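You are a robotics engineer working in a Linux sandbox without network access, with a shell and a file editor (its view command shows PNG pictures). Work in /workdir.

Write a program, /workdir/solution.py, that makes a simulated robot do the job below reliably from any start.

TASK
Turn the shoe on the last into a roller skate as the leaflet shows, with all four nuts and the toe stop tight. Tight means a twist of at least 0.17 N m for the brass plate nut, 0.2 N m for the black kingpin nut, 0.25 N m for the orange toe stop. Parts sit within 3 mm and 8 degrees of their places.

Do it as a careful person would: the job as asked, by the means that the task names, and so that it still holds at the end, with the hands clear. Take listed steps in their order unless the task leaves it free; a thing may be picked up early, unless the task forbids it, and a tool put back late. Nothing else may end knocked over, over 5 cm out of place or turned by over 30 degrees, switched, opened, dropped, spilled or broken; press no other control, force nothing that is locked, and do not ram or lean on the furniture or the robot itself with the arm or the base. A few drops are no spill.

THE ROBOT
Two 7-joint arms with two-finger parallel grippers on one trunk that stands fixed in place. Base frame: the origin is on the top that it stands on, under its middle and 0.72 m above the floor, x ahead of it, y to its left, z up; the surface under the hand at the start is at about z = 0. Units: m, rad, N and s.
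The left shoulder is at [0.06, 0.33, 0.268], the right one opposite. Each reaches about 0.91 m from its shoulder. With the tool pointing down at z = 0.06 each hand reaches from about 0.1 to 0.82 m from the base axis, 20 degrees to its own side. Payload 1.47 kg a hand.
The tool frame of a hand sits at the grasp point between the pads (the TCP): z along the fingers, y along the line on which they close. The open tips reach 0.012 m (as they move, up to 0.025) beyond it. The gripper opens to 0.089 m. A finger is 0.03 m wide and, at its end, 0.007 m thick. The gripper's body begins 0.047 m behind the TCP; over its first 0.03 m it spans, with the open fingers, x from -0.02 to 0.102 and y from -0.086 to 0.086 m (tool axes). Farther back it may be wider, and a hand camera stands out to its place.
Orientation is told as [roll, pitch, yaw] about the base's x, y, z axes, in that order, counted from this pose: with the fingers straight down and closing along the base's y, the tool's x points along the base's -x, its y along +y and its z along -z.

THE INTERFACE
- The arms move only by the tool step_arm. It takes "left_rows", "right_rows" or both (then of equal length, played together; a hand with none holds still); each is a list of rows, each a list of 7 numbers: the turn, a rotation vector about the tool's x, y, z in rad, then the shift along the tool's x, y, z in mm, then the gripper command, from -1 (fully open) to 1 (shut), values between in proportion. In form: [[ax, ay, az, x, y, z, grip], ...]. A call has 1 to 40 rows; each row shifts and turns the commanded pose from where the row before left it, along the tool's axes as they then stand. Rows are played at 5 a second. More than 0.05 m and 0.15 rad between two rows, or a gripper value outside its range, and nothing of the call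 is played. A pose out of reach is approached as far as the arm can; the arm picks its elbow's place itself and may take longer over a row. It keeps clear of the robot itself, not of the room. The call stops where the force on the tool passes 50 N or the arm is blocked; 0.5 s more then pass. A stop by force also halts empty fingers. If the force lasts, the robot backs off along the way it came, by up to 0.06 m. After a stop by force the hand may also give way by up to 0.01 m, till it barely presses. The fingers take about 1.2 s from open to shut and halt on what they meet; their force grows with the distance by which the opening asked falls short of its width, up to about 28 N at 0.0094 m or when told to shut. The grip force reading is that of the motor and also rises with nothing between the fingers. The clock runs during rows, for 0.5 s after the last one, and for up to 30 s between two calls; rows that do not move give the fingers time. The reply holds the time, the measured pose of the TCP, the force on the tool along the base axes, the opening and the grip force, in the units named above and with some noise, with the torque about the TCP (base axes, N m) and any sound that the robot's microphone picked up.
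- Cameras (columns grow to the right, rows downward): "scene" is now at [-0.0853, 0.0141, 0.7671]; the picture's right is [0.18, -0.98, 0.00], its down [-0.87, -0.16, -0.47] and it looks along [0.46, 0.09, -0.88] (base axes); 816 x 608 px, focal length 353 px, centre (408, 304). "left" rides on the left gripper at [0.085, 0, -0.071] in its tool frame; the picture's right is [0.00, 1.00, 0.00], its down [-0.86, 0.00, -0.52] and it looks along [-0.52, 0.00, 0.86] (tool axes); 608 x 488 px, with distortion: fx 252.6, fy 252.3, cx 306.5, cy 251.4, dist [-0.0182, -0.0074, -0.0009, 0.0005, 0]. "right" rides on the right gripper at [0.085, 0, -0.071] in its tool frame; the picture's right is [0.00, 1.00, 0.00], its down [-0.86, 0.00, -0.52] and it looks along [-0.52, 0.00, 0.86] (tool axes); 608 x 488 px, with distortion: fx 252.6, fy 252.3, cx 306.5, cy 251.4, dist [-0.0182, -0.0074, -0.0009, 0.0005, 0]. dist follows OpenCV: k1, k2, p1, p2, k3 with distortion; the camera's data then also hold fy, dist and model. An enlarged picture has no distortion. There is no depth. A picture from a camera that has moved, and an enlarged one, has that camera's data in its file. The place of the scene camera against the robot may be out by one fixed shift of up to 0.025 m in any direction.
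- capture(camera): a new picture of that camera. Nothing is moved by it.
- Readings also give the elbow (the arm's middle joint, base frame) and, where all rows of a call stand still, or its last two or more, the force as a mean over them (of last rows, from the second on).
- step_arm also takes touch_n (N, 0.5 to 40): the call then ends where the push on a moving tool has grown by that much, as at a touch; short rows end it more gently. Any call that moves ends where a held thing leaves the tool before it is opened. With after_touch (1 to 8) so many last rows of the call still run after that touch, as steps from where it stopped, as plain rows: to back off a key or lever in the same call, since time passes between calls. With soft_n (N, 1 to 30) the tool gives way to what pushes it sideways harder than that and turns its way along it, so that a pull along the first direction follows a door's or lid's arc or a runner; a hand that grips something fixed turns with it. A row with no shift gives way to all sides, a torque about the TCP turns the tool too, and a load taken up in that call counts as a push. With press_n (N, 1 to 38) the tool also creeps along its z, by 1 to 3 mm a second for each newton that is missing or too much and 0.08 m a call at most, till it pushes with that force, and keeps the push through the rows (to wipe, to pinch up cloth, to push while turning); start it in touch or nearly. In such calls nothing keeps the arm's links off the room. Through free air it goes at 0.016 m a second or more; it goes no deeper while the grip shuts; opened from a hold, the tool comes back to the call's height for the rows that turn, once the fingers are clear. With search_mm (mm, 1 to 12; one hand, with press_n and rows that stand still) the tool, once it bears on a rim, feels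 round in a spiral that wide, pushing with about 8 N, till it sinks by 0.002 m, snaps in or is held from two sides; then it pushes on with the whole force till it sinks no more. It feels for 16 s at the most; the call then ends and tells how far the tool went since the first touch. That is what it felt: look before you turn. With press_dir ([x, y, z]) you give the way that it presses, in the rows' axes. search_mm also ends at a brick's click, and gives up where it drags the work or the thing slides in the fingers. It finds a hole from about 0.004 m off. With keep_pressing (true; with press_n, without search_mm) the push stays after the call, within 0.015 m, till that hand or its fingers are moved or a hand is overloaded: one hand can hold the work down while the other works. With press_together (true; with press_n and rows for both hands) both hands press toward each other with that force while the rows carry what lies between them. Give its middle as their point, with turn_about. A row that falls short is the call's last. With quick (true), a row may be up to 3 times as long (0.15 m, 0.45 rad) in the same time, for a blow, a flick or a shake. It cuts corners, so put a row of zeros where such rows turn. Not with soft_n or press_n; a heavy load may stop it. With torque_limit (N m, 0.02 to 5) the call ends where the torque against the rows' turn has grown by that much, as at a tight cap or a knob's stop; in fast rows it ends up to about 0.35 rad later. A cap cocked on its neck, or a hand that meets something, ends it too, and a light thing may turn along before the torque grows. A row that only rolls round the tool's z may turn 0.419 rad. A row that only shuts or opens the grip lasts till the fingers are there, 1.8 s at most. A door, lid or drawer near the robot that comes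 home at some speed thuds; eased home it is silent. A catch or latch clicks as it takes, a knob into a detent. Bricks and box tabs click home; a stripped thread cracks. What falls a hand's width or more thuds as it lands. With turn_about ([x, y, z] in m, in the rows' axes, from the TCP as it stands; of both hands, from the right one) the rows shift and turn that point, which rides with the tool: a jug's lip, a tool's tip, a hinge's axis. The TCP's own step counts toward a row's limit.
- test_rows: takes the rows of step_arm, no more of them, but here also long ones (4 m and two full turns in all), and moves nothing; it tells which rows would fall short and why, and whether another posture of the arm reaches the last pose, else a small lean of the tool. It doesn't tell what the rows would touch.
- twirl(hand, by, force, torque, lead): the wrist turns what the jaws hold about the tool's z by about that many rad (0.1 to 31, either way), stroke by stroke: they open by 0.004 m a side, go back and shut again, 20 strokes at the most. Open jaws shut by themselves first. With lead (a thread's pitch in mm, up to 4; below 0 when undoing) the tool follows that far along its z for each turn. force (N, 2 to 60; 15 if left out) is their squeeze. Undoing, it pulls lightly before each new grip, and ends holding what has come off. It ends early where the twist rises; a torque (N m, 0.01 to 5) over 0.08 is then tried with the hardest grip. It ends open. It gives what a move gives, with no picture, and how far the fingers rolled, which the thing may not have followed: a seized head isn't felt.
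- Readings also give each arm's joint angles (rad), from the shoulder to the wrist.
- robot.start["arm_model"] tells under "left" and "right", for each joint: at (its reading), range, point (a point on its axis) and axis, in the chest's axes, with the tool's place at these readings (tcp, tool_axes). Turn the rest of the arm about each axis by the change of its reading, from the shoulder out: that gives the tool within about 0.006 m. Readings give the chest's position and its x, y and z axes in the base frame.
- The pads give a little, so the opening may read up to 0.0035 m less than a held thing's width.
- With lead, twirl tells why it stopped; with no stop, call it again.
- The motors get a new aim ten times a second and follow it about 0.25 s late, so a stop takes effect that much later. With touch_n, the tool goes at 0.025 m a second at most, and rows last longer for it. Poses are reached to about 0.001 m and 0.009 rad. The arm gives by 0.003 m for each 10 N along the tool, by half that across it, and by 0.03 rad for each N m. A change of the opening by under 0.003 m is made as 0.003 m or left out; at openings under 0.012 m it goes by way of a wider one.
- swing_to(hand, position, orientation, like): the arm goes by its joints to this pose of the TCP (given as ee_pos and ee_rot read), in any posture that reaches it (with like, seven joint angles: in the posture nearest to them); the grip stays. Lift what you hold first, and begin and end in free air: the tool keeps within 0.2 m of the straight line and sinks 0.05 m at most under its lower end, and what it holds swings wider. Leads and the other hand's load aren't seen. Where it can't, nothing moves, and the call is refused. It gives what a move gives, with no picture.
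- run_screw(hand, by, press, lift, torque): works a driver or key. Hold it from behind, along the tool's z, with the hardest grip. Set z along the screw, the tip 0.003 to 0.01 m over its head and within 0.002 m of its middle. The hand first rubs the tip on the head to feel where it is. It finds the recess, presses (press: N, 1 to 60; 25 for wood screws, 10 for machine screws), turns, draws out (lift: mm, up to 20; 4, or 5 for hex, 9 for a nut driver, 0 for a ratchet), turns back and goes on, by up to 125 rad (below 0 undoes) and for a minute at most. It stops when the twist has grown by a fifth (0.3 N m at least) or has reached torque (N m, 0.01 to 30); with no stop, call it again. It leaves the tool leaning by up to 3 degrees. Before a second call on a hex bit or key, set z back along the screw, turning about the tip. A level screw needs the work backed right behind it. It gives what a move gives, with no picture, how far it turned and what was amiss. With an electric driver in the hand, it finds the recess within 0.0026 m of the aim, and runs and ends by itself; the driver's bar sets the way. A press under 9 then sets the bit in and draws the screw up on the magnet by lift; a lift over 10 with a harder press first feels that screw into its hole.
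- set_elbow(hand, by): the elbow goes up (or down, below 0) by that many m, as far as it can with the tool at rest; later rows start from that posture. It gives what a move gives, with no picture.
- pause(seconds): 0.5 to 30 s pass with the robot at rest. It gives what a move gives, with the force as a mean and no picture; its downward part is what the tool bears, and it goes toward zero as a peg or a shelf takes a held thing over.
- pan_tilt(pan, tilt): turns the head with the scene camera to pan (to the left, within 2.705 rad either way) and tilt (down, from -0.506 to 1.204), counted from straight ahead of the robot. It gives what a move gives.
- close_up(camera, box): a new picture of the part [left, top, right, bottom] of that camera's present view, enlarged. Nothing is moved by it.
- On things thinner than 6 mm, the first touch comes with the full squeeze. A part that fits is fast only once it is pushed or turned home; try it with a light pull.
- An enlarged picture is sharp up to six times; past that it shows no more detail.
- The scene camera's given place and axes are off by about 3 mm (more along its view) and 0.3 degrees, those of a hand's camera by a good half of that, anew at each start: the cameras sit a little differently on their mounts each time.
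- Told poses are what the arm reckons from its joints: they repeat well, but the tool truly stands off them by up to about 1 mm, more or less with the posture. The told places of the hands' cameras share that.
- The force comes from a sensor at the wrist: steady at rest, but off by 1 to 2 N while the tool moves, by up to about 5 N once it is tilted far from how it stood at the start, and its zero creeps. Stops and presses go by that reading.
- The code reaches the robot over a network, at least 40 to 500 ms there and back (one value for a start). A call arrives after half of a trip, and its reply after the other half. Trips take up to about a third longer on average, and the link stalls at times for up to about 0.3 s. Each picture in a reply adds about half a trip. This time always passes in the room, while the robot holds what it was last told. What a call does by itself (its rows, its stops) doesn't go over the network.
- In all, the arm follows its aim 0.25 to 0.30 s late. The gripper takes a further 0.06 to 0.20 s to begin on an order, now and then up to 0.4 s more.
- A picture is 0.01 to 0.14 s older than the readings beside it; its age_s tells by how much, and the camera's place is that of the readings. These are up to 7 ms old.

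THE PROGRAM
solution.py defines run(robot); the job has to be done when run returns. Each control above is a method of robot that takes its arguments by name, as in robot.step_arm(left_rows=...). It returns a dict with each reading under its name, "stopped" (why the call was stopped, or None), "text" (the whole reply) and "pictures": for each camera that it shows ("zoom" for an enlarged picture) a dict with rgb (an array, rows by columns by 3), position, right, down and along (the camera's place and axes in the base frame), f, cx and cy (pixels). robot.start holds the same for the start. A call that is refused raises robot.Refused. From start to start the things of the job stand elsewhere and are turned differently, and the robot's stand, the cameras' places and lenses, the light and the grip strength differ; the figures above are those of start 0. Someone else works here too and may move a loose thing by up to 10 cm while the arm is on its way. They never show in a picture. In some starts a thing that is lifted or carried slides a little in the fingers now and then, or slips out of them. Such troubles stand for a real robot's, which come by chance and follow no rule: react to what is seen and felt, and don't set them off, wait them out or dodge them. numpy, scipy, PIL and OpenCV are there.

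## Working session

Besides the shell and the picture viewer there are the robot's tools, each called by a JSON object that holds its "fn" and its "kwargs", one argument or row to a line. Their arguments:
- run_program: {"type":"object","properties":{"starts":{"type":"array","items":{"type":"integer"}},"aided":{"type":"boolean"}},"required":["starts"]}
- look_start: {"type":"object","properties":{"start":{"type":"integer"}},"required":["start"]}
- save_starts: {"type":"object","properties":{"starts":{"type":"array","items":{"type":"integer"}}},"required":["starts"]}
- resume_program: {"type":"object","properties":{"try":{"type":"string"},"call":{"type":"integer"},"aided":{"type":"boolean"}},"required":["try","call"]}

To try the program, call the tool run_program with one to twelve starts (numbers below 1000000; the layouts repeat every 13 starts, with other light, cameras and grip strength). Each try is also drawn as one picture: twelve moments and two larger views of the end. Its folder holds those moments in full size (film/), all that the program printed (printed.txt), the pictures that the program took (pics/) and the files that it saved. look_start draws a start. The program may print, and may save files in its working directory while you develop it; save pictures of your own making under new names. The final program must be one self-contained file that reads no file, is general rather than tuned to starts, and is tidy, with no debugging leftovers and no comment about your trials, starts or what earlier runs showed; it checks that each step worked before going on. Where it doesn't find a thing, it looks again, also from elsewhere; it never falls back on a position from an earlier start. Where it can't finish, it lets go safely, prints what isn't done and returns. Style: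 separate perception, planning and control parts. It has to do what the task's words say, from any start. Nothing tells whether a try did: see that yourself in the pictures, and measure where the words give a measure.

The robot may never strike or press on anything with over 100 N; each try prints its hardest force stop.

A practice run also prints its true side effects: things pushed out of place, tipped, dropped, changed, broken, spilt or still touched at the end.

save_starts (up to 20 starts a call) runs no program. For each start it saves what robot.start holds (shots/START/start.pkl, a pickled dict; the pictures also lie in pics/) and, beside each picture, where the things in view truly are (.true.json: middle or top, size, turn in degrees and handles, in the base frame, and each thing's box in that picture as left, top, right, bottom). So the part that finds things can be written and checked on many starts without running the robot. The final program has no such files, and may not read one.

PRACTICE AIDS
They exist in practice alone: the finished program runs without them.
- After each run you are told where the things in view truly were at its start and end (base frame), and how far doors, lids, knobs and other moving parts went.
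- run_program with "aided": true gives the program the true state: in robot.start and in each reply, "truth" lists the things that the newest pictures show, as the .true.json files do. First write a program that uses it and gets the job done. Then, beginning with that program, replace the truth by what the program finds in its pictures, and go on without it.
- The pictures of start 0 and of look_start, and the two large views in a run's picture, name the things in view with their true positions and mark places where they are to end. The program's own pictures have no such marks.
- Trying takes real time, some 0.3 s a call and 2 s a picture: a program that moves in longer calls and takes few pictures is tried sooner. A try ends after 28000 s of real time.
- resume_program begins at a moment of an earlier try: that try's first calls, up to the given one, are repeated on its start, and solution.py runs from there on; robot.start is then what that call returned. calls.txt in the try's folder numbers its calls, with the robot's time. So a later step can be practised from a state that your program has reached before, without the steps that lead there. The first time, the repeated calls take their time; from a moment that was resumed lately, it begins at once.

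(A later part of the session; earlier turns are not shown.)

```bash
cd /workdir; cat src/a_geometry.py src/b_kit.py src/c1_fitting.py
```

```text
"""Builds a roller skate on the shoe that sits on the last, step by step as the leaflet shows.

Lengths are in mm and angles in degrees, except for joint angles (rad) and at the robot's
interface.  A pose is a 4 x 4 matrix.  The file has five parts: geometry, the kit, perception,
planning and control.
"""
import itertools
from collections import Counter
from dataclasses import dataclass, field
from functools import cached_property, lru_cache

import cv2
import numpy as np
from scipy.linalg import eigvalsh
from scipy.spatial.transform import Rotation


class Trouble(Exception):
    """Something did not work out; the text says what."""


# =================================================================================================
# Geometry
# =================================================================================================

X, Y, Z = np.eye(3)
DOWN = np.diag([-1.0, 1.0, -1.0, 1.0])      # the tool, pointing down and closing along y


def shift(x=0.0, y=0.0, z=0.0):
    pose = np.eye(4)
    pose[:3, 3] = x, y, z
    return pose


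def spin(vector):
    """The turn by a rotation vector in rad."""
    pose = np.eye(4)
    pose[:3, :3] = cv2.Rodrigues(np.array(vector, float))[0]
    return pose


def turn(axis, degrees):
    return spin(unit(axis) * np.radians(degrees))


def rotation_vector(pose):
    return Rotation.from_matrix(pose[:3, :3]).as_rotvec()


def inverse(pose):
    return np.linalg.inv(pose)


def carry(pose, points):
    """Points given in the frame of a pose, told in the frame that the pose is told in."""
    return np.asarray(points, float) @ pose[:3, :3].T + pose[:3, 3]


def place_of(pose):
    return pose[:3, 3].copy()


def moved_to(pose, place):
    pose = pose.copy()
    pose[:3, 3] = place
    return pose


def length(vectors):
    return np.linalg.norm(vectors, axis=-1)


def unit(vectors):
    vectors = np.asarray(vectors, float)
    return vectors / np.maximum(length(vectors), 1e-9)[..., None]


def angle_between(a, b):
    return np.degrees(np.arccos(np.clip(unit(a) @ unit(b), -1, 1)))


def tilt_of(pose):
    return angle_between(pose[:3, 2], Z)


def heading_of(pose):
    return np.degrees(np.arctan2(pose[1, 0], pose[0, 0]))


def aligning(a, b):
    """The smallest turn that takes direction a to direction b."""
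    axis = np.cross(a, b)
    if length(axis) < 1e-9:
        axis = np.cross(a, X if abs(unit(a)[0]) < 0.9 else Y)
    return turn(axis, angle_between(a, b))


def facing(pose, way):
    """The pose, or the same turned over, whichever has its z axis more along a way."""
    return pose if pose[:3, 2] @ way >= 0 else pose @ turn(X, 180)


def gap_between(a, b):
    """How far apart two poses are: (mm, degrees)."""
    return length(a[:3, 3] - b[:3, 3]), np.degrees(length(rotation_vector(inverse(a) @ b)))


def spaced(low, high, step):
    """The middles of the pieces that a stretch falls into, each a step long at the most."""
    count = max(1, int(np.ceil(abs(high - low) / step)))
    return low + (high - low) * (np.arange(count) + 0.5) / count


class Solid:
    """A solid in a frame of its own.

    Its edges are told as rows of a point, the tangent and the normals of the two faces that meet.
    """

    def __init__(self, frame):
        self.frame, self.back = frame, inverse(frame)

    def placed(self, rows):
        rows = np.reshape(rows, (-1, 4, 3)) @ self.frame[:3, :3].T
        rows[:, 0] += self.frame[:3, 3]
        return rows

    def limbs(self, eye, step):
        """The edges along which round faces turn away from an eye."""
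        return self.placed([])


class Prism(Solid):
    """A solid between two heights, over a polygon whose corners run anticlockwise."""

    def __init__(self, corners, z, frame=np.eye(4)):
        super().__init__(frame)
        self.corners, self.z = np.array(corners, float), z
        self.low, self.high = np.r_[self.corners.min(0), z[0]], np.r_[self.corners.max(0), z[1]]

    def covers(self, points):
        x, y = points[..., 0, None], points[..., 1, None]
        (x0, y0), (x1, y1) = self.corners.T, np.roll(self.corners, -1, 0).T
        crossing = ((y0 > y) != (y1 > y)) & (x < x0 + (y - y0) * (x1 - x0) / (y1 - y0 + 1e-12))
        return crossing.sum(-1) % 2 == 1

    def holds(self, points):
        points = carry(self.back, points)
        inside = ((points > self.low) & (points < self.high)).all(-1)
        inside[inside] = self.covers(points[inside])
        return inside

    def creases(self, step):
        corners = np.c_[self.corners, 0 * self.corners[:, 0]]
        sides = np.roll(corners, -1, 0) - corners
        normals, rows = np.cross(unit(sides), Z), []
        for corner, side, normal, last in zip(corners, sides, normals, np.roll(normals, 1, 0)):
            rows += [[corner + z * Z, Z, last, normal] for z in spaced(*self.z, step)]
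            rows += [[corner + share * side + z * Z, unit(side), normal, face]
                     for share in spaced(0, 1, step / length(side)) for z, face in zip(self.z, (-Z, Z))]
        return self.placed(rows)

    def skin(self, step):
        """Points all over the surface."""
        rim = np.concatenate([np.linspace(a, b, int(np.ceil(length(b - a) / step)), endpoint=False)
                              for a, b in zip(self.corners, np.roll(self.corners, -1, 0))])
        face = np.stack(np.meshgrid(*(spaced(self.low[i], self.high[i], step) for i in (0, 1))), -1).reshape(-1, 2)
        layers = [(rim, z) for z in np.linspace(*self.z, 1 + int(np.ceil(np.ptp(self.z) / step)))]
        layers += [(face[self.covers(face)], z) for z in self.z]
        return carry(self.frame, np.concatenate([np.c_[points, np.full(len(points), z)] for points, z in layers]))


class Box(Prism):
    """A solid between limits in x, y and z."""

    def __init__(self, x, y, z):
        (x0, x1), (y0, y1) = sorted(x), sorted(y)
        super().__init__([(x0, y0), (x1, y0), (x1, y1), (x0, y1)], sorted(z))

    def holds(self, points):
        return ((points > self.low) & (points < self.high)).all(-1)


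class Lathe(Solid):
    """A solid turned about the z axis, from (radius, height) pairs, bottom to top."""

    def __init__(self, profile, frame=np.eye(4), bore=0.0):
        super().__init__(frame)
        self.profile, self.bore = np.array(profile, float), bore
        self.corners = np.vstack([[bore, self.profile[0, 1]], self.profile, [bore, self.profile[-1, 1]]])
        self.normals = unit(np.roll(self.corners, -1, 0) - self.corners)[:, ::-1] * (1, -1)

    def holds(self, points):
        x, y, z = np.moveaxis(carry(self.back, points), -1, 0)
        radius = np.hypot(x, y)
        return (radius < np.interp(z, *self.profile.T[::-1], left=-1, right=-1)) & (radius >= self.bore)

    def swept(self, angles, point, tangent, first, second):
        """Edge rows from (radius, height) vectors; with no tangent they run round the axis."""
        outward = np.stack([np.cos(angles), np.sin(angles), 0 * angles], -1)
        point, first, second = (v[..., :1] * outward + v[..., 1:] * Z for v in (point, first, second))
        along = np.cross(Z, outward) if tangent is None else tangent[0] * outward + tangent[1] * Z
        return self.placed(np.stack([point, along, first, second], 1))

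    def creases(self, step):
        return np.concatenate([
            self.swept(spaced(0, 2 * np.pi, min(step / corner[0], 0.4)), corner, None, last, normal)
            for corner, normal, last in zip(self.corners, self.normals, np.roll(self.normals, 1, 0)) if corner[0]])

    def limbs(self, eye, step):
        x, y, z = carry(self.back, eye)
        rows = [self.placed([])]
        for low, high, normal in zip(self.corners[1:-2], self.corners[2:-1], self.normals[1:-2]):
            cosine = (normal @ low - normal[1] * z) / max(normal[0] * np.hypot(x, y), 1e-9)
            if abs(cosine) < 0.95:
                points = low + spaced(0, 1, step / length(high - low))[:, None] * (high - low)
                for sign in (-1, 1):
                    angles = np.full(len(points), np.arctan2(y, x) + sign * np.arccos(cosine))
                    rows.append(self.swept(angles, points, unit(high - low), normal, normal))
        return np.concatenate(rows)

    def skin(self, step):
        rows = []
        for low, high, normal in zip(self.corners[:-1], self.corners[1:], self.normals):
            for point in np.linspace(low, high, int(np.ceil(length(high - low) / step)), endpoint=False):
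                angles = spaced(0, 2 * np.pi, min(step / max(point[0], 1e-3), 0.8))
                rows.append(self.swept(angles, point, None, normal, normal)[:, 0])
        return np.concatenate(rows)


class Shape:
    """Solids that make up one rigid thing; step is the spacing of the points along its edges."""

    def __init__(self, *solids, step=2.0):
        self.solids, self.step = solids, step

    def holds(self, points):
        inside = ((points > self.skin.min(0) - 1) & (points < self.skin.max(0) + 1)).all(-1)
        inside[inside] = np.any([solid.holds(points[inside]) for solid in self.solids], axis=0)
        return inside

    @cached_property
    def skin(self):
        return np.concatenate([solid.skin(2 * self.step) for solid in self.solids])

    @cached_property
    def creases(self):
        rows = np.concatenate([solid.creases(self.step) for solid in self.solids])
        points, _, first, second = rows.transpose(1, 0, 2)
        flush = self.holds(points + 0.2 * first - 0.1 * second) | self.holds(points + 0.2 * second - 0.1 * first)
        return rows[~flush]

    def edges(self, eye, screens=()):
        """Points and tangents of the edges that an eye sees past some (shape, pose) screens."""
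        towards = unit(eye - self.creases[:, 0])
        first, second = (np.sum(self.creases[:, i] * towards, 1) for i in (2, 3))
        sharp = np.sum(self.creases[:, 2] * self.creases[:, 3], 1) < 0.78
        shown = (np.maximum(first, second) > 0) & (sharp | (np.minimum(first, second) < 0))
        rows = np.concatenate([self.creases[shown], *(solid.limbs(eye, self.step) for solid in self.solids)])
        rows = rows[self.in_sight(rows[:, 0] + 0.2 * (rows[:, 2] + rows[:, 3]), eye, screens)]
        return rows[:, 0], rows[:, 1]

    def in_sight(self, points, eye, screens=()):
        return ~screened(points, eye, [(self, np.eye(4)), *screens])


def screened(points, eye, screens):
    """Which points are hidden from an eye by any of some (shape, pose) pairs."""
    distances = length(eye - points)[:, None] - 35
    reach = np.minimum(np.r_[np.arange(0.6, 7, 0.57) ** 2, np.arange(54, distances.max(initial=0), 9)], distances)
    rays = points[:, None] + unit(eye - points)[:, None] * reach[..., None]
    hidden = np.zeros(len(points), bool)
    for shape, pose in screens:
        hidden |= shape.holds(carry(inverse(pose), rays)).any(1)
    return hidden


# =================================================================================================
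# The kit: the shapes of the parts, of the shoe on its board and of the hand
# =================================================================================================

@dataclass(frozen=True, eq=False)
class Part:
    name: str
    shape: Shape
    width: float            # where the jaws take it
    colour: tuple           # the ranges of its hue, saturation and value
    bite: float             # how far the fingertips reach past the place where it is taken
    count: int = 2
    twist: float = 0.0      # N m that count as tight

    @cached_property
    def size(self):
        return length(self.shape.skin).max()


def tube(diameter, low, high, frame=np.eye(4), hole=0.0):
    return Lathe([(diameter / 2, low), (diameter / 2, high)], frame, hole / 2)


def pin(diameter, low, high, x):
    radius = diameter / 2
    return Lathe([(radius, low), (radius, high - 2), (radius - 1.2, high)], shift(x))


def ring(name, diameter, height, hole, colour, bite, **more):
    shape = Shape(tube(diameter, -height / 2, height / 2, hole=hole), step=1.5)
    return Part(name, shape, diameter, colour, bite, **more)


def colour(hue=(-40, 320), saturation=(0, 1), value=(45, 999)):
    return hue, saturation, value


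def rounded(x, y, radius):
    """The corners of a rectangle with rounded ends."""
    middles = [(x[1] - radius, y[1] - radius), (x[0] + radius, y[1] - radius),
               (x[0] + radius, y[0] + radius), (x[1] - radius, y[0] + radius)]
    return [np.add(middle, radius * turn(Z, 90 * quarter + angle)[:2, 0])
            for quarter, middle in enumerate(middles) for angle in np.linspace(0, 90, 5)]


# The shoe's frame lies on the sole, midway between its studs, with x towards the toe.  It is the
# frame of the seated plate, too.
STUD_X, KINGPIN_X, CUP_X, TOE_X, PLATE_MIDDLE = 21.0, 58.0, 86.0, 129.0, 22.5
STUD_TIP, KINGPIN_TIP, TOE_TIP, KINGPIN_WIDTH = 18.0, 57.0, 27.0, 8.0
TABLE_TOP, BOARD_TOP, SOLE_TOP = 0.0, 11.0, 151.0       # in the robot's frame
BOARD_X, BOARD_Y = (-402.0, 434.0), (-199.0, 99.0)

PLATE = Part("plate", Shape(
    Prism(rounded((-125, 125), (-20, 20), 16), (0, 6), shift(PLATE_MIDDLE)),
    *(tube(6.5, 6, 6.3, shift(side * STUD_X)) for side in (-1, 1)),          # the holes, as marks
    *(tube(25, 6, 10, shift(side * KINGPIN_X)) for side in (-1, 1)),
    *(pin(KINGPIN_WIDTH, 10, KINGPIN_TIP, side * KINGPIN_X) for side in (-1, 1)),
    *(tube(17, 6, 18, shift(side * CUP_X), 9) for side in (-1, 1)),
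    pin(8, 6, TOE_TIP, TOE_X)), width=40, colour=colour((195, 230), (0.38, 1)), bite=2, count=1)

# A truck's frame lies in the middle of its axle (y), with x towards the eye for the kingpin.
# On the ground it rolls until the eye droops onto it, but may stay at any other angle.
EYE_X, PIVOT_X, WHEEL_Y, WHEEL_WIDTH, TRUCK_DROOP = 24.5, -3.5, 47.0, 29.0, 23.0
WHEEL = [(23, -15), (25.9, -12.1), (26.9, -9), (26.9, 9), (25.9, 12.1), (23, 15)]
TRUCK = Part("truck", Shape(
    *(Lathe(WHEEL, shift(y=side * WHEEL_Y) @ turn(X, 90)) for side in (-1, 1)),
    Prism([(7, -6), (7, 4), (4.5, 7), (-4.5, 7), (-7, 4), (-7, -6)], (-30, 30), turn(X, 90)),
    Prism([(-11, -13.5), (11, -13.5), (30, -6), (-30, -6)], (-7, 7), turn(Z, 90) @ turn(X, 90)),
    tube(7, -26, -13.5, shift(PIVOT_X)),
    tube(25, -11.5, -7.3, shift(EYE_X), 9.2)), width=14, colour=colour((40, 75), (0.42, 1)), bite=2.5)

BRASS = ring("brass nut", 20.7, 12, 6.5, colour((37, 80), (0.16, 1)), 3.5, twist=0.17)
RED = ring("red cushion", 23.8, 12, 9.6, colour((-20, 12), (0.35, 1)), 3)
WHITE = ring("white cushion", 21.8, 12, 9.4, colour(saturation=(0, 0.22), value=(110, 999)), 3)
RETAINER = ring("retainer", 25.6, 5, 9.8, colour(saturation=(0, 0.18), value=(72, 999)), 3.2)
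BLACK = ring("black nut", 24.7, 12.6, 8.5, colour(saturation=(0, 0.45), value=(0, 88)), 3.3, twist=0.2)
GREEN = ring("green spacer", 21.6, 10, 9.8, colour((115, 170), (0.28, 1)), 2.5, count=1)
TOE_STOP = Part("toe stop", Shape(tube(25.7, -16, -2.5, hole=8.5), Lathe([(20, -2.5), (21, 11), (17, 14), (8, 16)])),
                width=41.5, colour=colour((12, 40), (0.47, 1)), bite=5, count=1, twist=0.25)
RINGS = (BRASS, RED, WHITE, RETAINER, BLACK, GREEN)
LARGE = (PLATE, TRUCK, TOE_STOP)
ROUND = (TOE_STOP, *RINGS)
PITCH = 1.0                                              # of the threads


@dataclass(frozen=True, eq=False)
class Seat:
    name: str
    part: Part
    pose: np.ndarray        # in the plate's frame
    entry: float            # how far above the seat the part meets the tip of its pin
    landing: float = 0.0    # how far above the seat a nut comes to rest on its thread
    tips: float = 0.0       # the height of the fingertips that screw it down


def both_ends(part, x, z, *more):
    return [Seat(f"{part.name} at the {end}", part, turn(Z, yaw) @ shift(-x, 0, z), *more)
            for end, yaw in (("heel", 0), ("toe", 180))]


HEEL_TRUCK, TOE_TRUCK = both_ends(TRUCK, KINGPIN_X + EYE_X, 36, 33)
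LEAFLET = [Seat("plate", PLATE, np.eye(4), STUD_TIP),
           *both_ends(BRASS, STUD_X, 11.8, 12, 6, 12.8),
           *both_ends(RED, KINGPIN_X, 17.4, 46),
           HEEL_TRUCK, TOE_TRUCK,
           *both_ends(WHITE, KINGPIN_X, 34.1, 29),
           *both_ends(RETAINER, KINGPIN_X, 42.7, 17),
           *both_ends(BLACK, KINGPIN_X, 51.7, 11.5, 8, 49),
           Seat("green spacer", GREEN, shift(TOE_X, 0, 10.8), 21),
           Seat("toe stop", TOE_STOP, shift(TOE_X, 0, 31.5), 11.5, 6, 38)]

STUDS = Shape(*(pin(6, 0, STUD_TIP, side * STUD_X) for side in (-1, 1)), step=1.0)
SOLE_RIM = np.array([(-125, 0), (-121, -15), (-108, -29), (-90, -37), (-10, -37), (10, -39), (50, -48),
                     (80, -49), (110, -46), (135, -35), (149, -20), (153, -6), (147, 10), (128, 33),
                     (110, 45), (75, 50), (0, 42), (-90, 37), (-108, 29), (-121, 15)])
SOLE = Shape(Prism(SOLE_RIM, (-1, 0)), step=5.0)
FLOOR = BOARD_TOP - SOLE_TOP                             # the board's top in the shoe's frame
SHOE = Shape(Prism(SOLE_RIM * (1.05, 1.14), (-62, 0)), Prism(SOLE_RIM * (0.97, 0.9), (-88, -62)),
             Prism(rounded((-112, 85), (-34, 34), 30), (FLOOR, -88)),
             Prism(rounded((-101, 101), (-63, 63), 22), (FLOOR, FLOOR + 12)), step=3.5)
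PEGS = [(-234.5, -5), (-344.5, -5)]
RESTS = [*(Box((x - 5, x + 5), (-170, -120), (FLOOR, FLOOR + 10)) for x in (-84.5, 105.5)),    # battens
         *(Box((x - 8, x + 8), (-37, -3), (FLOOR, FLOOR + 7.5)) for x in (335, 397))]          # blocks
STANDS = Shape(*RESTS, *(tube(diameter, FLOOR, FLOOR + height, shift(*peg))
                         for peg in PEGS for diameter, height in ((16, 14.5), (7.5, 26))))
DECKS = [Box((-125, 153), (-42, 42), (-1, 0)), Box((-102, 147), (-20, 20), (0, 6)),      # sole, plate
         Box((-94, 94), (-56, 56), (FLOOR, FLOOR + 12))]                                 # the last's foot
BOARD = Box(BOARD_X, BOARD_Y, (TABLE_TOP - SOLE_TOP, FLOOR))
BOARD_COLOUR = np.array([122.0, 131.0, 127.0])


class Ground:
    """The table with the board on it, placed by the pose of the shoe."""

    def __init__(self, shoe):
        self.shoe, self.back = shoe, inverse(shoe)

    def over(self, box, points, margin=0.0):
        local = carry(self.back, points)[..., :2]
        return ((local > box.low[:2] - margin) & (local < box.high[:2] + margin)).all(-1)

    def level(self, points, margin=0.0, rests=(*RESTS, *DECKS)):
        """The height of the top under each point."""
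        levels = np.full(points.shape[:-1], TABLE_TOP)
        for box in (BOARD, *rests):
            top = SOLE_TOP + box.high[2]
            levels = np.maximum(levels, top * (self.over(box, points, margin) & (points[..., 2] > top - 50)))
        return levels

    def outward(self, place):
        """The level direction from the board to a place at or beyond its rim."""
        local = carry(self.back, place)
        return self.shoe[:3, :3] @ unit((local - np.clip(local, BOARD.low + 15, BOARD.high - 15)) * (1, 1, 0))

    def gap(self, shape, pose):
        """How far a shape could sink from a pose."""
        points = carry(pose, shape.skin)
        return (points[:, 2] - self.level(points, -1.5)).min()


CAMERA_PLACE = np.array([85.0, 0.0, -71.0])              # in the tool's frame
WIDEST_OPENING = 89.0


def finger_reach(opening):
    """How far the fingertips stand out beyond the TCP."""
    return np.sqrt(55.0 ** 2 - (opening / 2 - 9) ** 2) - 30.3


@lru_cache(maxsize=None)
def hand_shape(narrow, wide):
    """The room that the hand takes while its opening goes from narrow to wide."""
    tip, root, inner, outer = finger_reach(narrow), finger_reach(wide), narrow / 2, wide / 2
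    finger = [((-15.5, 15.5), (inner, outer + 7), (root - 38, tip)),
              ((-8.5, 8.5), (inner, outer + 14), (root - 38, tip - 9)),
              ((-14.5, 14.5), (inner, outer + 16.5), (root - 44, tip - 38)),
              ((-14.5, 14.5), (min(inner, 15), outer + 22), (root - 49, tip - 44)),
              ((-14.5, 14.5), (min(inner, 10), outer + 34), (-47, tip - 49)),
              ((-8.0, 8.0), (inner, min(outer + 53, 87)), (-90, tip - 59))]
    body = [((-23, 31), (-53, 53), (-90, -46)), ((-38, 38), (-53, 53), (-155, -90)),
            ((-56, -23), (-19, 19), (-122, -78)), ((73, 111), (-22, 22), (-101, -62)),
            ((31, 80), (-8, 8), (-128, -85)), ((-42, 42), (-42, 42), (-290, -155))]
    return Shape(*(Box(x, np.multiply(y, side), z) for x, y, z in finger for side in (-1, 1)),
                 *(Box(*limits) for limits in body))


# =================================================================================================
# Perception: pictures, and fitting shapes to their edges
# =================================================================================================

def sample(image, pixels):
    """The image's values at an array (rows, columns, 2) of places between its pixels."""
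    return cv2.remap(image, pixels.astype(np.float32), None, cv2.INTER_LINEAR, borderMode=cv2.BORDER_REPLICATE)


def edge_tensor(rgb, blur):
    """Per pixel, two numbers whose product with (cos 2a, sin 2a) is the squared contrast across a."""
    smooth = cv2.GaussianBlur(rgb, (0, 0), blur)
    dx, dy = (cv2.Sobel(smooth, cv2.CV_32F, *order, scale=(1 + blur) / 8) for order in ((1, 0), (0, 1)))
    return np.dstack([(dx * dx - dy * dy).sum(2), 2 * (dx * dy).sum(2)])


def doubled(tangents):
    """(cos 2a, sin 2a) for the directions a across some tangents in a plane."""
    x, y = unit(tangents).T
    return np.stack([y * y - x * x, -2 * x * y], -1)


def certainty(squared_contrast):
    """From 0 for no edge to 1 for a clear one."""
    contrast = np.sqrt(np.maximum(squared_contrast, 0))
    return contrast ** 1.5 / (contrast ** 1.5 + 30)


class Picture:
    """A picture with its camera; screens are the (shape, pose) pairs known to block the view."""

    def __init__(self, data, camera_error=np.zeros(3), tint=1.0, screens=()):
        self.rgb, self.tint = np.float32(np.asarray(data["rgb"]) * tint), tint
        self.eye = 1000 * np.array(data["position"]) + camera_error
        self.axes = np.array([data["right"], data["down"], data["along"]])
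        self.focal = np.array([data["f"], data.get("fy") or data["f"]])
        self.centre = np.array([data["cx"], data["cy"]])
        self.size = np.array(self.rgb.shape[1::-1])
        self.distortion = np.zeros(5) if data.get("dist") is None else np.array(data["dist"])
        self.screens = list(screens)

    @cached_property
    def tensor(self):
        return edge_tensor(self.rgb, np.clip(self.focal[0] / 800, 0.7, 1.5))

    def project(self, points):
        x, y, z = np.moveaxis((points - self.eye) @ self.axes.T, -1, 0)
        x, y = (np.clip(value / np.maximum(z, 1e-3), -1.8, 1.8) for value in (x, y))
        k1, k2, p1, p2, k3 = self.distortion
        r = x * x + y * y
        gain = 1 + r * (k1 + r * (k2 + r * k3))
        bent = x * gain + 2 * p1 * x * y + p2 * (r + 2 * x * x), y * gain + 2 * p2 * x * y + p1 * (r + 2 * y * y)
        return self.centre - 0.5 + self.focal * np.stack(bent, -1)

    def frames(self, points, margin=2.0):
        pixels = self.project(points)
        return ((pixels > margin) & (pixels < self.size - 1 - margin)).all(-1)

    def shows(self, points):
        return self.frames(points) & ~screened(points, self.eye, self.screens)

    def colours(self, points):
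        return sample(self.rgb, self.project(points)[None])[0]

    def onto_level(self, points, height):
        """Where the lines of sight through some points meet a level plane."""
        offsets = points - self.eye
        return self.eye + offsets * (height - self.eye[2]) / offsets[..., 2:]

    def edges_of(self, shape, pose):
        """Points and tangents of the edges that the picture shows of a shape at a pose."""
        back = inverse(pose)
        points, tangents = shape.edges(carry(back, self.eye), [(other, back @ at) for other, at in self.screens])
        squareness = length(np.cross(tangents, unit(points - carry(back, self.eye))))
        shown = self.frames(carry(pose, points)) & (np.diff(np.cumsum(squareness) // 1, prepend=0) > 0)
        return points[shown], tangents[shown]

    def edge_offsets(self, points, tangents, spread):
        """For each edge point: the direction across it, how far off the picture's edge lies that
        way, and how sure that is."""
        across = unit(np.cross(tangents, points - self.eye))
        pixels = self.project(points)
        steps = np.linspace(-3, 3, 31) * spread
        stride = self.project(points + across) - pixels
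        tensor = sample(self.tensor, pixels[:, None] + steps[:, None] * stride[:, None])
        contrast = np.einsum("ijk,ik->ij", tensor, doubled(self.project(points + tangents) - pixels))
        before, middle, after = contrast[:, :-2], contrast[:, 1:-1], contrast[:, 2:]
        peaks = (middle > before) & (middle >= after)
        offsets = steps[1:-1] + 0.1 * spread * (after - before) / np.where(peaks, 2 * middle - before - after, np.inf)
        weights = peaks * certainty(middle) * np.exp(-0.5 * (offsets / spread) ** 2)
        return across, (weights * offsets).sum(1) / (weights.sum(1) + 1e-9), weights.max(1)


@dataclass
class Fit:
    pose: np.ndarray
    quality: float          # the share of the expected edges that were seen


def fit_shape(shape, start, pictures, doubt=(10, 10, 10, 20, 20, 20), spread=1.5, prior=None):
    """Moves a shape until its edges lie on those of the pictures.

    doubt tells how far the prior pose may be out, along (mm) and about (degrees) its own axes;
    spread tells how far the start's edges may be off (mm).
    """
    prior = start if prior is None else prior
    firmness = np.diag(1 / np.r_[doubt[:3], np.radians(doubt[3:])] ** 2)
    grain = [max(0.3, 0.7 * length(place_of(start) - picture.eye) / picture.focal[0]) for picture in pictures]
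    pose, sureness = start, []
    for stage, share in enumerate(np.geomspace(1, 0.15, 12)):
        if stage % 4 == 0:
            edges = [picture.edges_of(shape, pose) for picture in pictures]
        away = inverse(prior) @ pose
        matrix, pull, sureness = firmness.copy(), -firmness @ np.r_[away[:3, 3], rotation_vector(away)], []
        for picture, (points, tangents), finest in zip(pictures, edges, grain):
            if len(points):
                width = max(share * spread, finest)
                points = carry(pose, points)
                across, offsets, sure = picture.edge_offsets(points, tangents @ pose[:3, :3].T, width)
                rows = np.hstack([across @ prior[:3, :3], np.cross(points - pose[:3, 3], across) @ prior[:3, :3]])
                weights = 0.25 * sure / width ** 2
                matrix += rows.T @ (rows * weights[:, None])
                pull += rows.T @ (weights * offsets)
                sureness.extend(sure)
        step = np.linalg.solve(matrix, pull)
        pose = prior @ moved_to(spin(step[3:]) @ away, away[:3, 3] + step[:3])
    return Fit(pose, sum(sureness) / max(len(sureness), 20))


class TopView:
    """A picture redrawn as if all that it shows lay in one level plane."""

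    def __init__(self, picture, middle, reach, pixel):
        self.pixel, count = pixel, int(reach / pixel)
        ticks = pixel * np.arange(-count, count + 1)
        self.points = middle + np.stack(np.meshgrid(ticks, ticks, [0.0]), -1)[:, :, 0]
        coarseness = pixel * picture.focal[0] / length(middle - picture.eye)
        source = cv2.GaussianBlur(picture.rgb, (0, 0), max(0.3, 0.4 * coarseness))
        self.rgb = sample(source, picture.project(self.points))
        self.shown = picture.frames(self.points)

    def cells(self, points):
        """The (column, row) under each point."""
        return np.rint((points - self.points[0, 0])[..., :2] / self.pixel).astype(int)


def search_shape(shape, poses, picture, reach, pixel):
    """Slides each of some poses sideways to where the picture's edges suit it; the best first."""
    middle = np.mean([place_of(pose) for pose in poses], axis=0)
    outlines = []
    for pose in poses:
        points, tangents = shape.edges(carry(inverse(pose), picture.eye))
        near, far = (picture.onto_level(carry(pose, p), middle[2]) for p in (points, points + tangents))
        outlines.append((near, np.argmax(doubled((far - near)[:, :2]) @ EDGE_WAYS.T, 1)))
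    extent = max(np.abs(near - middle).max() for near, _ in outlines)
    view = TopView(picture, middle, reach + extent + 3 * pixel, pixel)
    tensor = edge_tensor(view.rgb, 0.7) * view.shown[..., None]
    layers = [cv2.GaussianBlur(cv2.dilate(certainty(tensor @ way), np.ones((2, 2))), (0, 0), 0.8) for way in EDGE_WAYS]
    count, fits = int(reach / pixel), []
    for pose, (near, ways) in zip(poses, outlines):
        total = sum(layers[way][row - count:row + count + 1, column - count:column + count + 1]
                    for (column, row), way in zip(view.cells(near), ways))
        row, column = np.unravel_index(total.argmax(), total.shape)
        fits.append(Fit(shift(pixel * (column - count), pixel * (row - count)) @ pose, total.max() / len(near)))
    return sorted(fits, key=lambda fit: -fit.quality)


EDGE_WAYS = np.array([(np.cos(a), np.sin(a)) for a in np.arange(8) * np.pi / 4], np.float32)
```

```bash
cd /workdir; cat src/c2_finding.py
```

```text
# =================================================================================================
# Perception: finding the shoe and the loose parts
# =================================================================================================

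FAINTLY, PLAINLY = 0.29, 0.55       # the quality of a sighting that just counts, and of a sure one


@dataclass(eq=False)
class Thing:
    part: Part
    pose: np.ndarray
    quality: float = 1.0                                # how well it was seen
    failed: list = field(default_factory=list)          # the tool poses that did not get it

    @property
    def place(self):
        return place_of(self.pose)

    @property
    def points(self):
        return carry(self.pose, self.part.shape.skin)

    @property
    def rough(self):
        """Its place, and its heading if it has one."""
        lengthwise = {PLATE: X, TRUCK: Y}.get(self.part, Z)
        heading = Z if self.part in ROUND else self.pose[:3, :3] @ lengthwise * (1, 1, 0)
        return shift(*self.place) @ aligning(lengthwise, heading)

    @property
    def width(self):
        """How far apart it keeps the jaws, if it is a load in the tool's frame."""
        along_y = abs(self.pose[1, 1]) > 0.7
        return {(TRUCK, True): WHEEL_WIDTH, (PLATE, False): KINGPIN_WIDTH}.get((self.part, along_y), self.part.width)

    def overlaps(self, other):
        return any(length((a.points - b.place)[:, :2]).min() < 5 for a, b in ((self, other), (other, self)))

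    def correct(self, seen):
        """Takes over a new sighting; which end of a ring is its top is known better from before."""
        top = self.pose[:3, 2]
        remembered = self.part in RINGS and abs(seen.pose[:3, 2] @ top) > 0.6
        self.pose, self.quality = facing(seen.pose, top) if remembered else seen.pose, seen.quality


def find_sole(picture, middle, reach):
    """The best match for the rim of the sole, however it is turned."""
    poses = [shift(*middle[:2], SOLE_TOP) @ turn(Z, yaw) for yaw in range(0, 360, 6)]
    fits = [fit_shape(SOLE, fit.pose, [picture], (30, 30, 0.1, 0.1, 0.1, 10), 4)
            for fit in search_shape(SOLE, poses, picture, reach, 3.0)[:6]]
    return max(fits, key=lambda fit: fit.quality)


def find_studs(picture, shoe):
    """The shoe's pose by its two studs, near an expected one."""
    poses = [shoe @ turn(Z, yaw) @ shift(z=z) for yaw in (-2, 0, 2) for z in (-3.5, 0, 3.5)]
    start = search_shape(STUDS, poses, picture, 12, 0.4)[0].pose
    return fit_shape(STUDS, start, [picture], (10, 10, 10, 0.02, 0.02, 5), 0.8, prior=shoe)


def calibrate(sightings):
    """From (tool, shoe as seen) pairs: the shoe's pose, the camera's error in the tool's frame,
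    and how far the sightings disagree."""
    matrix = np.vstack([np.c_[X, Y, -tool[:3, :3]] for tool, _ in sightings])
    seen = np.concatenate([place_of(shoe) - SOLE_TOP * Z for _, shoe in sightings])
    answer = np.linalg.lstsq(matrix, seen, rcond=None)[0]
    along = sum(shoe[:3, 0] for _, shoe in sightings) * (1, 1, 0)
    return shift(*answer[:2], SOLE_TOP) @ aligning(X, along), answer[2:], np.abs(matrix @ answer - seen).max()


def board_tint(picture, ground):
    """The gains that give the board its own colour in a picture, or None if too little shows."""
    points = BOARD.skin(20)
    points = carry(ground.shoe, points[points[:, 2] == FLOOR])
    points = points[picture.shows(points)]
    return BOARD_COLOUR / np.median(picture.colours(points), 0) if len(points) > 40 else None


def has_colour(part, rgb):
    hue, saturation, value = np.moveaxis(cv2.cvtColor(np.float32(rgb).reshape(-1, 1, 3), cv2.COLOR_RGB2HSV), -1, 0)
    tests = [(low <= measure) & (measure <= high)
             for measure, (low, high) in zip(((hue + 40) % 360 - 40, saturation, value), part.colour)]
    return np.all(tests, axis=0).reshape(np.shape(rgb)[:-1])


def peaks_of(scores, least, apart):
    """The (row, column) of each summit of a map, the highest first."""
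    summits = (scores >= least) & (scores == cv2.dilate(scores, np.ones((apart, apart))))
    cells = []
    for cell in sorted(zip(*np.nonzero(summits)), key=lambda cell: -scores[cell]):
        if all(length(np.subtract(cell, other)) > apart / 2 for other in cells):
            cells.append(cell)
    return cells


def in_range(picture, points):
    """Which points a picture shows well enough to tell whether a small part lies there."""
    offsets = points - picture.eye
    return picture.frames(points, 14) & (length(offsets[..., :2]) < -0.9 * offsets[..., 2])


def ground_view(picture, ground):
    """The board and the table around it, as if seen from above."""
    view = TopView(picture, carry(ground.shoe, (np.mean(BOARD_X), np.mean(BOARD_Y), FLOOR + 9)), 540, 2.0)
    view.shown &= ground.over(BOARD, view.points, 120)
    return view


def sole_view(picture, ground):
    view = TopView(picture, carry(ground.shoe, 9 * Z), 190, 2.0)
    view.shown &= ground.over(DECKS[0], view.points, 5)
    return view


def find_spots(view, least):
    """Places in a top view where something the size of a ring differs from all around it."""
    levels = np.log(cv2.GaussianBlur(view.rgb, (0, 0), 0.7) + 25)
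    look = levels - 0.55 * levels.mean(2, keepdims=True)
    differences = []
    for angle in range(0, 360, 20):
        inner, near, far = (np.roll(look, np.rint(turn(Z, angle)[:2, 0] * radius / view.pixel).astype(int), (0, 1))
                            for radius in (7.5, 14.5, 19))
        differences.append(np.maximum(length(inner - near), length(inner - far)))
    scores = cv2.GaussianBlur(np.sort(differences, axis=0)[1:5].mean(0), (0, 0), 0.8) * view.shown
    return [shift(*view.points[cell]) for cell in peaks_of(scores, least, 11)]


def find_patches(part, view):
    """Rough poses of a large part, by where a top view has its colour in its outline."""
    mask = (has_colour(part, view.rgb) & view.shown).astype(np.float32)
    outline = Shape(*part.shape.solids[:2])
    count = int(1.15 * np.abs(outline.skin).max() / view.pixel) + 6
    cells = view.pixel * np.stack(np.meshgrid(*[np.arange(-count, count + 1)] * 2, [1.0]), -1)[:, :, 0]
    yaws, scores = [0] if part is TOE_STOP else range(0, 180, 10), []
    for yaw in yaws:
        inside = outline.holds(carry(turn(Z, -yaw), cells)).astype(np.float32)
        around = cv2.dilate(inside, np.ones((11, 11))) - cv2.dilate(inside, np.ones((5, 5)))
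        scores.append(cv2.filter2D(mask, -1, inside / inside.sum() - around / around.sum()))
    return [shift(*view.points[cell]) @ turn(Z, yaws[np.argmax([layer[cell] for layer in scores])])
            for cell in peaks_of(np.max(scores, axis=0), 0.3 if part is PLATE else 0.45, 21)]


def ways_to_lie(part):
    """Groups of turns in which a part may lie, as (turns, whether they lie dead flat, how many of
    them are worth fitting, how far they are trusted)."""
    def turns(tilts, yaws, slants=(0,)):
        return [turn(Z, yaw) @ turn(X, slant) @ turn(Y, tilt) for tilt in tilts for yaw in yaws for slant in slants]

    if part is PLATE:
        level, *rolled = ([shift(PLATE_MIDDLE) @ way @ shift(-PLATE_MIDDLE)
                           for way in turns([0], (0, -4, 4, 180, 176, 184), {-slant, slant})] for slant in (0, 17, 108))
        return [(level, True, 2, 1.0), *((ways, False, 3, 0.9) for ways in (level, *rolled))]
    if part is TRUCK:
        return [(turns((TRUCK_DROOP, 5, 42), (0, -7, 7, 180, 173, 187), (0, -7, 7)), False, 4, 0.9),
                *((turns((droop, droop - 22), (-3, 3, 177, 183)), False, 2, 0.85) for droop in range(-20, -220, -45))]
    upright, leaning = turns([0], [0]), turns([36], range(0, 360, 30))
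    if part is TOE_STOP:
        return [(upright, True, 1, 1.0), (turns([180], [0]), True, 1, 1.0), (upright + leaning, False, 2, 0.9),
                (turns([144], range(0, 360, 30)), False, 1, 0.9), (turns([85], range(0, 360, 15)), False, 3, 0.9)]
    return [(upright, True, 1, 1.0), (upright + leaning + turns([90], range(0, 180, 20)), False, 3, 0.9)]


def rested(part, pose, picture, ground):
    """A pose slid along the line of sight until the part lies on the ground."""
    for _ in range(2):
        pose = moved_to(pose, picture.onto_level(place_of(pose), pose[2, 3] - ground.gap(part.shape, pose)))
    return pose


def colour_share(part, pose, picture):
    """The share of a part's visible surface that has the part's colour, or is all glare."""
    points = part.shape.skin[::1 + len(part.shape.skin) // 400]
    points = carry(pose, points[part.shape.in_sight(points, carry(inverse(pose), picture.eye))])
    colours = picture.colours(points)
    suits = np.maximum(has_colour(part, colours), ((colours / picture.tint).max(1) > 245) * (part is BRASS) * 0.5)
    return np.sum(suits * picture.shows(points)) / max(picture.shows(points).sum(), 1)


def credence(part, fit, pictures):
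    """How far a fit is to be believed, by its edges and its colour."""
    if part not in ROUND:
        return fit.quality
    colours = np.mean([min(1, 0.1 + 1.4 * colour_share(part, fit.pose, picture)) for picture in pictures])
    return fit.quality * colours * (1.25 if part in (BRASS, BLACK) else 1)      # knurled rims blur


def distinctness(shape, pose, picture):
    """From 0 to 1: how far a shape shows whole, with edges every way, and stands out all round."""
    points, tangents = picture.edges_of(shape, pose)
    if len(points) < 5:
        return 0.0
    points, tangents = carry(pose, points), tangents @ pose[:3, :3].T
    sure = picture.edge_offsets(points, tangents, 0.35)[2] + 1e-6
    ways = unit(picture.project(points + tangents) - picture.project(points))
    evenness = eigvalsh((ways * sure[:, None]).T @ ways, ways.T @ ways + 1e-6 * np.eye(2))[0] / sure.mean()
    wholeness = picture.shows(carry(pose, shape.edges(carry(inverse(pose), picture.eye))[0])).mean()

    hull = cv2.convexHull(np.float32(picture.project(carry(pose, shape.skin))))[:, 0]
    round_trip = np.cumsum(length(hull - np.roll(hull, 1, 0)))
    stations = np.linspace(0, round_trip[-1], 36, endpoint=False)
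    rim = np.stack([np.interp(stations, round_trip, values, period=round_trip[-1]) for values in hull.T], -1)
    outward = unit(rim - rim.mean(0)) * picture.focal[0] / length(place_of(pose) - picture.eye)
    inner, outer = np.log(sample(picture.rgb, np.stack([rim - 1.3 * outward, rim + 2 * outward])) + 25)
    contrast = np.mean(np.minimum(length(inner - outer) / 0.25, 1) ** 2)
    return evenness * wholeness * (0.15 + 0.85 * contrast)


def bedded(part, pose, pictures, ground):
    """A fitted pose, corrected by what is known of things that lie on the ground.

    A ring looks alike from both ends.  Its top is taken to face up or, if it lies on its side,
    away from the board that it has toppled off.
    """
    if part in RINGS:
        pose = facing(pose, Z + 0.5 * ground.outward(place_of(pose)))
    if part in ROUND and abs(pose[2, 2]) > np.cos(np.radians(6)):
        pose = shift(*place_of(pose)) @ turn(Y, 0 if pose[2, 2] > 0 else 180)
    gap = ground.gap(part.shape, pose)
    if len(pictures) == 1 and abs(gap) < 7:
        return rested(part, pose, pictures[0], ground)
    return shift(z=-gap) @ pose if -5 < gap < 2.5 else pose


def locate(part, rough, pictures, ground, reach=12.0):
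    """The part as it lies near a rough pose, by one picture or more."""
    last, pixel = pictures[-1], 0.6 if part in RINGS else 1.2
    things = []
    for turns, flat, count, trust in ways_to_lie(part):
        poses = [rested(part, rough @ way, last, ground) for way in turns]
        doubt = (4, 4, 0.5, 0.2, 0.2, 3) if flat else (4, 4, 4, 15, 15, 15)
        for start in search_shape(part.shape, poses, last, reach, pixel)[:count]:
            fit = fit_shape(part.shape, rested(part, start.pose, last, ground), pictures, doubt, 2.5 * pixel)
            quality = trust * credence(part, fit, pictures)
            if part in RINGS:
                quality *= max(distinctness(part.shape, fit.pose, picture) for picture in pictures)
                quality *= np.interp(abs(ground.gap(part.shape, fit.pose)), (3, 7), (1.2, 0.9))
            things.append(Thing(part, bedded(part, fit.pose, pictures, ground), quality))
    return max(things, key=lambda thing: thing.quality)


def identify(parts, rough, pictures, ground):
    """Which of some parts lies at a rough pose, and how; None if none of them does."""
    around = carry(rough, [turn(Z, angle)[:3, 0] * radius for angle in range(0, 360, 15) for radius in (5, 7, 9)])
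    colours = pictures[-1].colours(around)
    things = [locate(part, rough, pictures, ground, 13 if part in RINGS else 15) for part in parts
              if part in LARGE or has_colour(part, colours).mean() > (0.03 if part is BRASS else 0.15)]
    return max((thing for thing in things if thing.quality > 0.36), key=lambda thing: thing.quality, default=None)


def find_in_hand(load, tool, picture):
    """A load as it really sits between the jaws, in the tool's frame."""
    part, expected = load.part, tool @ load.pose
    closing = np.abs(load.pose[1, :3])

    def fit(start, way, angle):
        doubt = np.r_[0.3 + way * (1 - closing), 0.5 + angle * closing + 5 * Y * (part is TRUCK)]
        return fit_shape(part.shape, start, [picture], doubt, 1.2 if part in RINGS else 2.0, prior=expected)

    angles = np.arange(-4, 5) * min(10, 400 / part.size)
    slid = search_shape(part.shape, [expected @ turn(closing, angle) for angle in angles], picture, 10,
                        0.5 if part in RINGS else 1.0)
    firm = fit(expected, 0.6, 2)
    loose = max((fit(start.pose, 4, 20) for start in slid[:3]), key=lambda fit: fit.quality)
    best = loose if loose.quality > max(firm.quality + 0.08, 0.4) else firm
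    pose = inverse(tool) @ best.pose
    return Thing(part, moved_to(pose, place_of(pose) * (1, 0, 1)), best.quality)


def find_on_pin(seat, place, picture):
    """The part as it sits on the pin of its seat, at whatever height."""
    things = []
    for height in np.arange(0, seat.entry + 1, 3):
        fit = fit_shape(seat.part.shape, shift(z=height) @ place, [picture], (0.6, 0.6, 2, 2, 2, 2), 1.2)
        things.append(Thing(seat.part, fit.pose, credence(seat.part, fit, [picture]) * (1.15 if height == 0 else 1)))
    return max(things, key=lambda thing: thing.quality)


def find_on_tip(part, tip, picture):
    """A round part as it hangs cocked on the tip of a pin."""
    poses = [tip @ turn(Z, yaw) @ turn(Y, tilt) for yaw in range(0, 360, 20) for tilt in (22, 45)]
    fits = [fit_shape(part.shape, start.pose, [picture], (3, 3, 3, 12, 12, 12), 1.5)
            for start in search_shape(part.shape, poses, picture, 8, 0.6)[:4]]
    return max((Thing(part, fit.pose, credence(part, fit, [picture])) for fit in fits), key=lambda thing: thing.quality)


class Scene:
    """What is known of the shoe, of what is fitted to it and of the loose parts."""

    def __init__(self, shoe, shoulders):
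        self.shoe = shoe
        self.plate = np.eye(4)              # in the shoe's frame
        self.fitted, self.loose = [], []
        self.misses = []                    # the things that could not be taken, once for each try
        self.trunk = Shape(tube(110, 0, 700), *(tube(diameter, 0, height, shift(*at[:2])) for at in shoulders
                                                for diameter, height in ((126, 330), (160, 26))), step=7)

    @property
    def ground(self):
        return Ground(self.shoe)

    @property
    def skate(self):
        return self.shoe @ self.plate

    @property
    def open_seats(self):
        return [seat for seat in LEAFLET if seat not in self.fitted]

    def place_for(self, seat):
        return self.skate @ seat.pose

    def wanted(self, part):
        return part.count - sum(seat.part is part for seat in self.fitted)

    def lying(self, part):
        return [thing for thing in self.loose if thing.part is part]

    def setbacks(self, thing):
        return sum(miss.part is thing.part and length(miss.place - thing.place) < 15 for miss in self.misses)

    def missing(self, part):
        return sum(self.setbacks(thing) < 2 for thing in self.lying(part)) < self.wanted(part)

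    def add(self, thing):
        """Notes a thing.  Of two that would lie in one another, the larger or better seen one stays."""
        def rank(thing):
            return thing.part.size * (thing.part in LARGE), thing.quality

        rivals = [other for other in self.loose if thing.overlaps(other)]
        if all(rank(thing) > rank(rival) for rival in rivals):
            self.loose = [other for other in self.loose if other not in rivals] + [thing]

    def solids(self, things):
        """(shape, pose) pairs of all that stands fast and of some loose things."""
        return [(self.trunk, np.eye(4)), (STANDS, self.shoe), (SHOE, self.skate), (STUDS, self.skate),
                *((seat.part.shape, self.place_for(seat)) for seat in self.fitted),
                *((thing.part.shape, thing.pose) for thing in things)]
```

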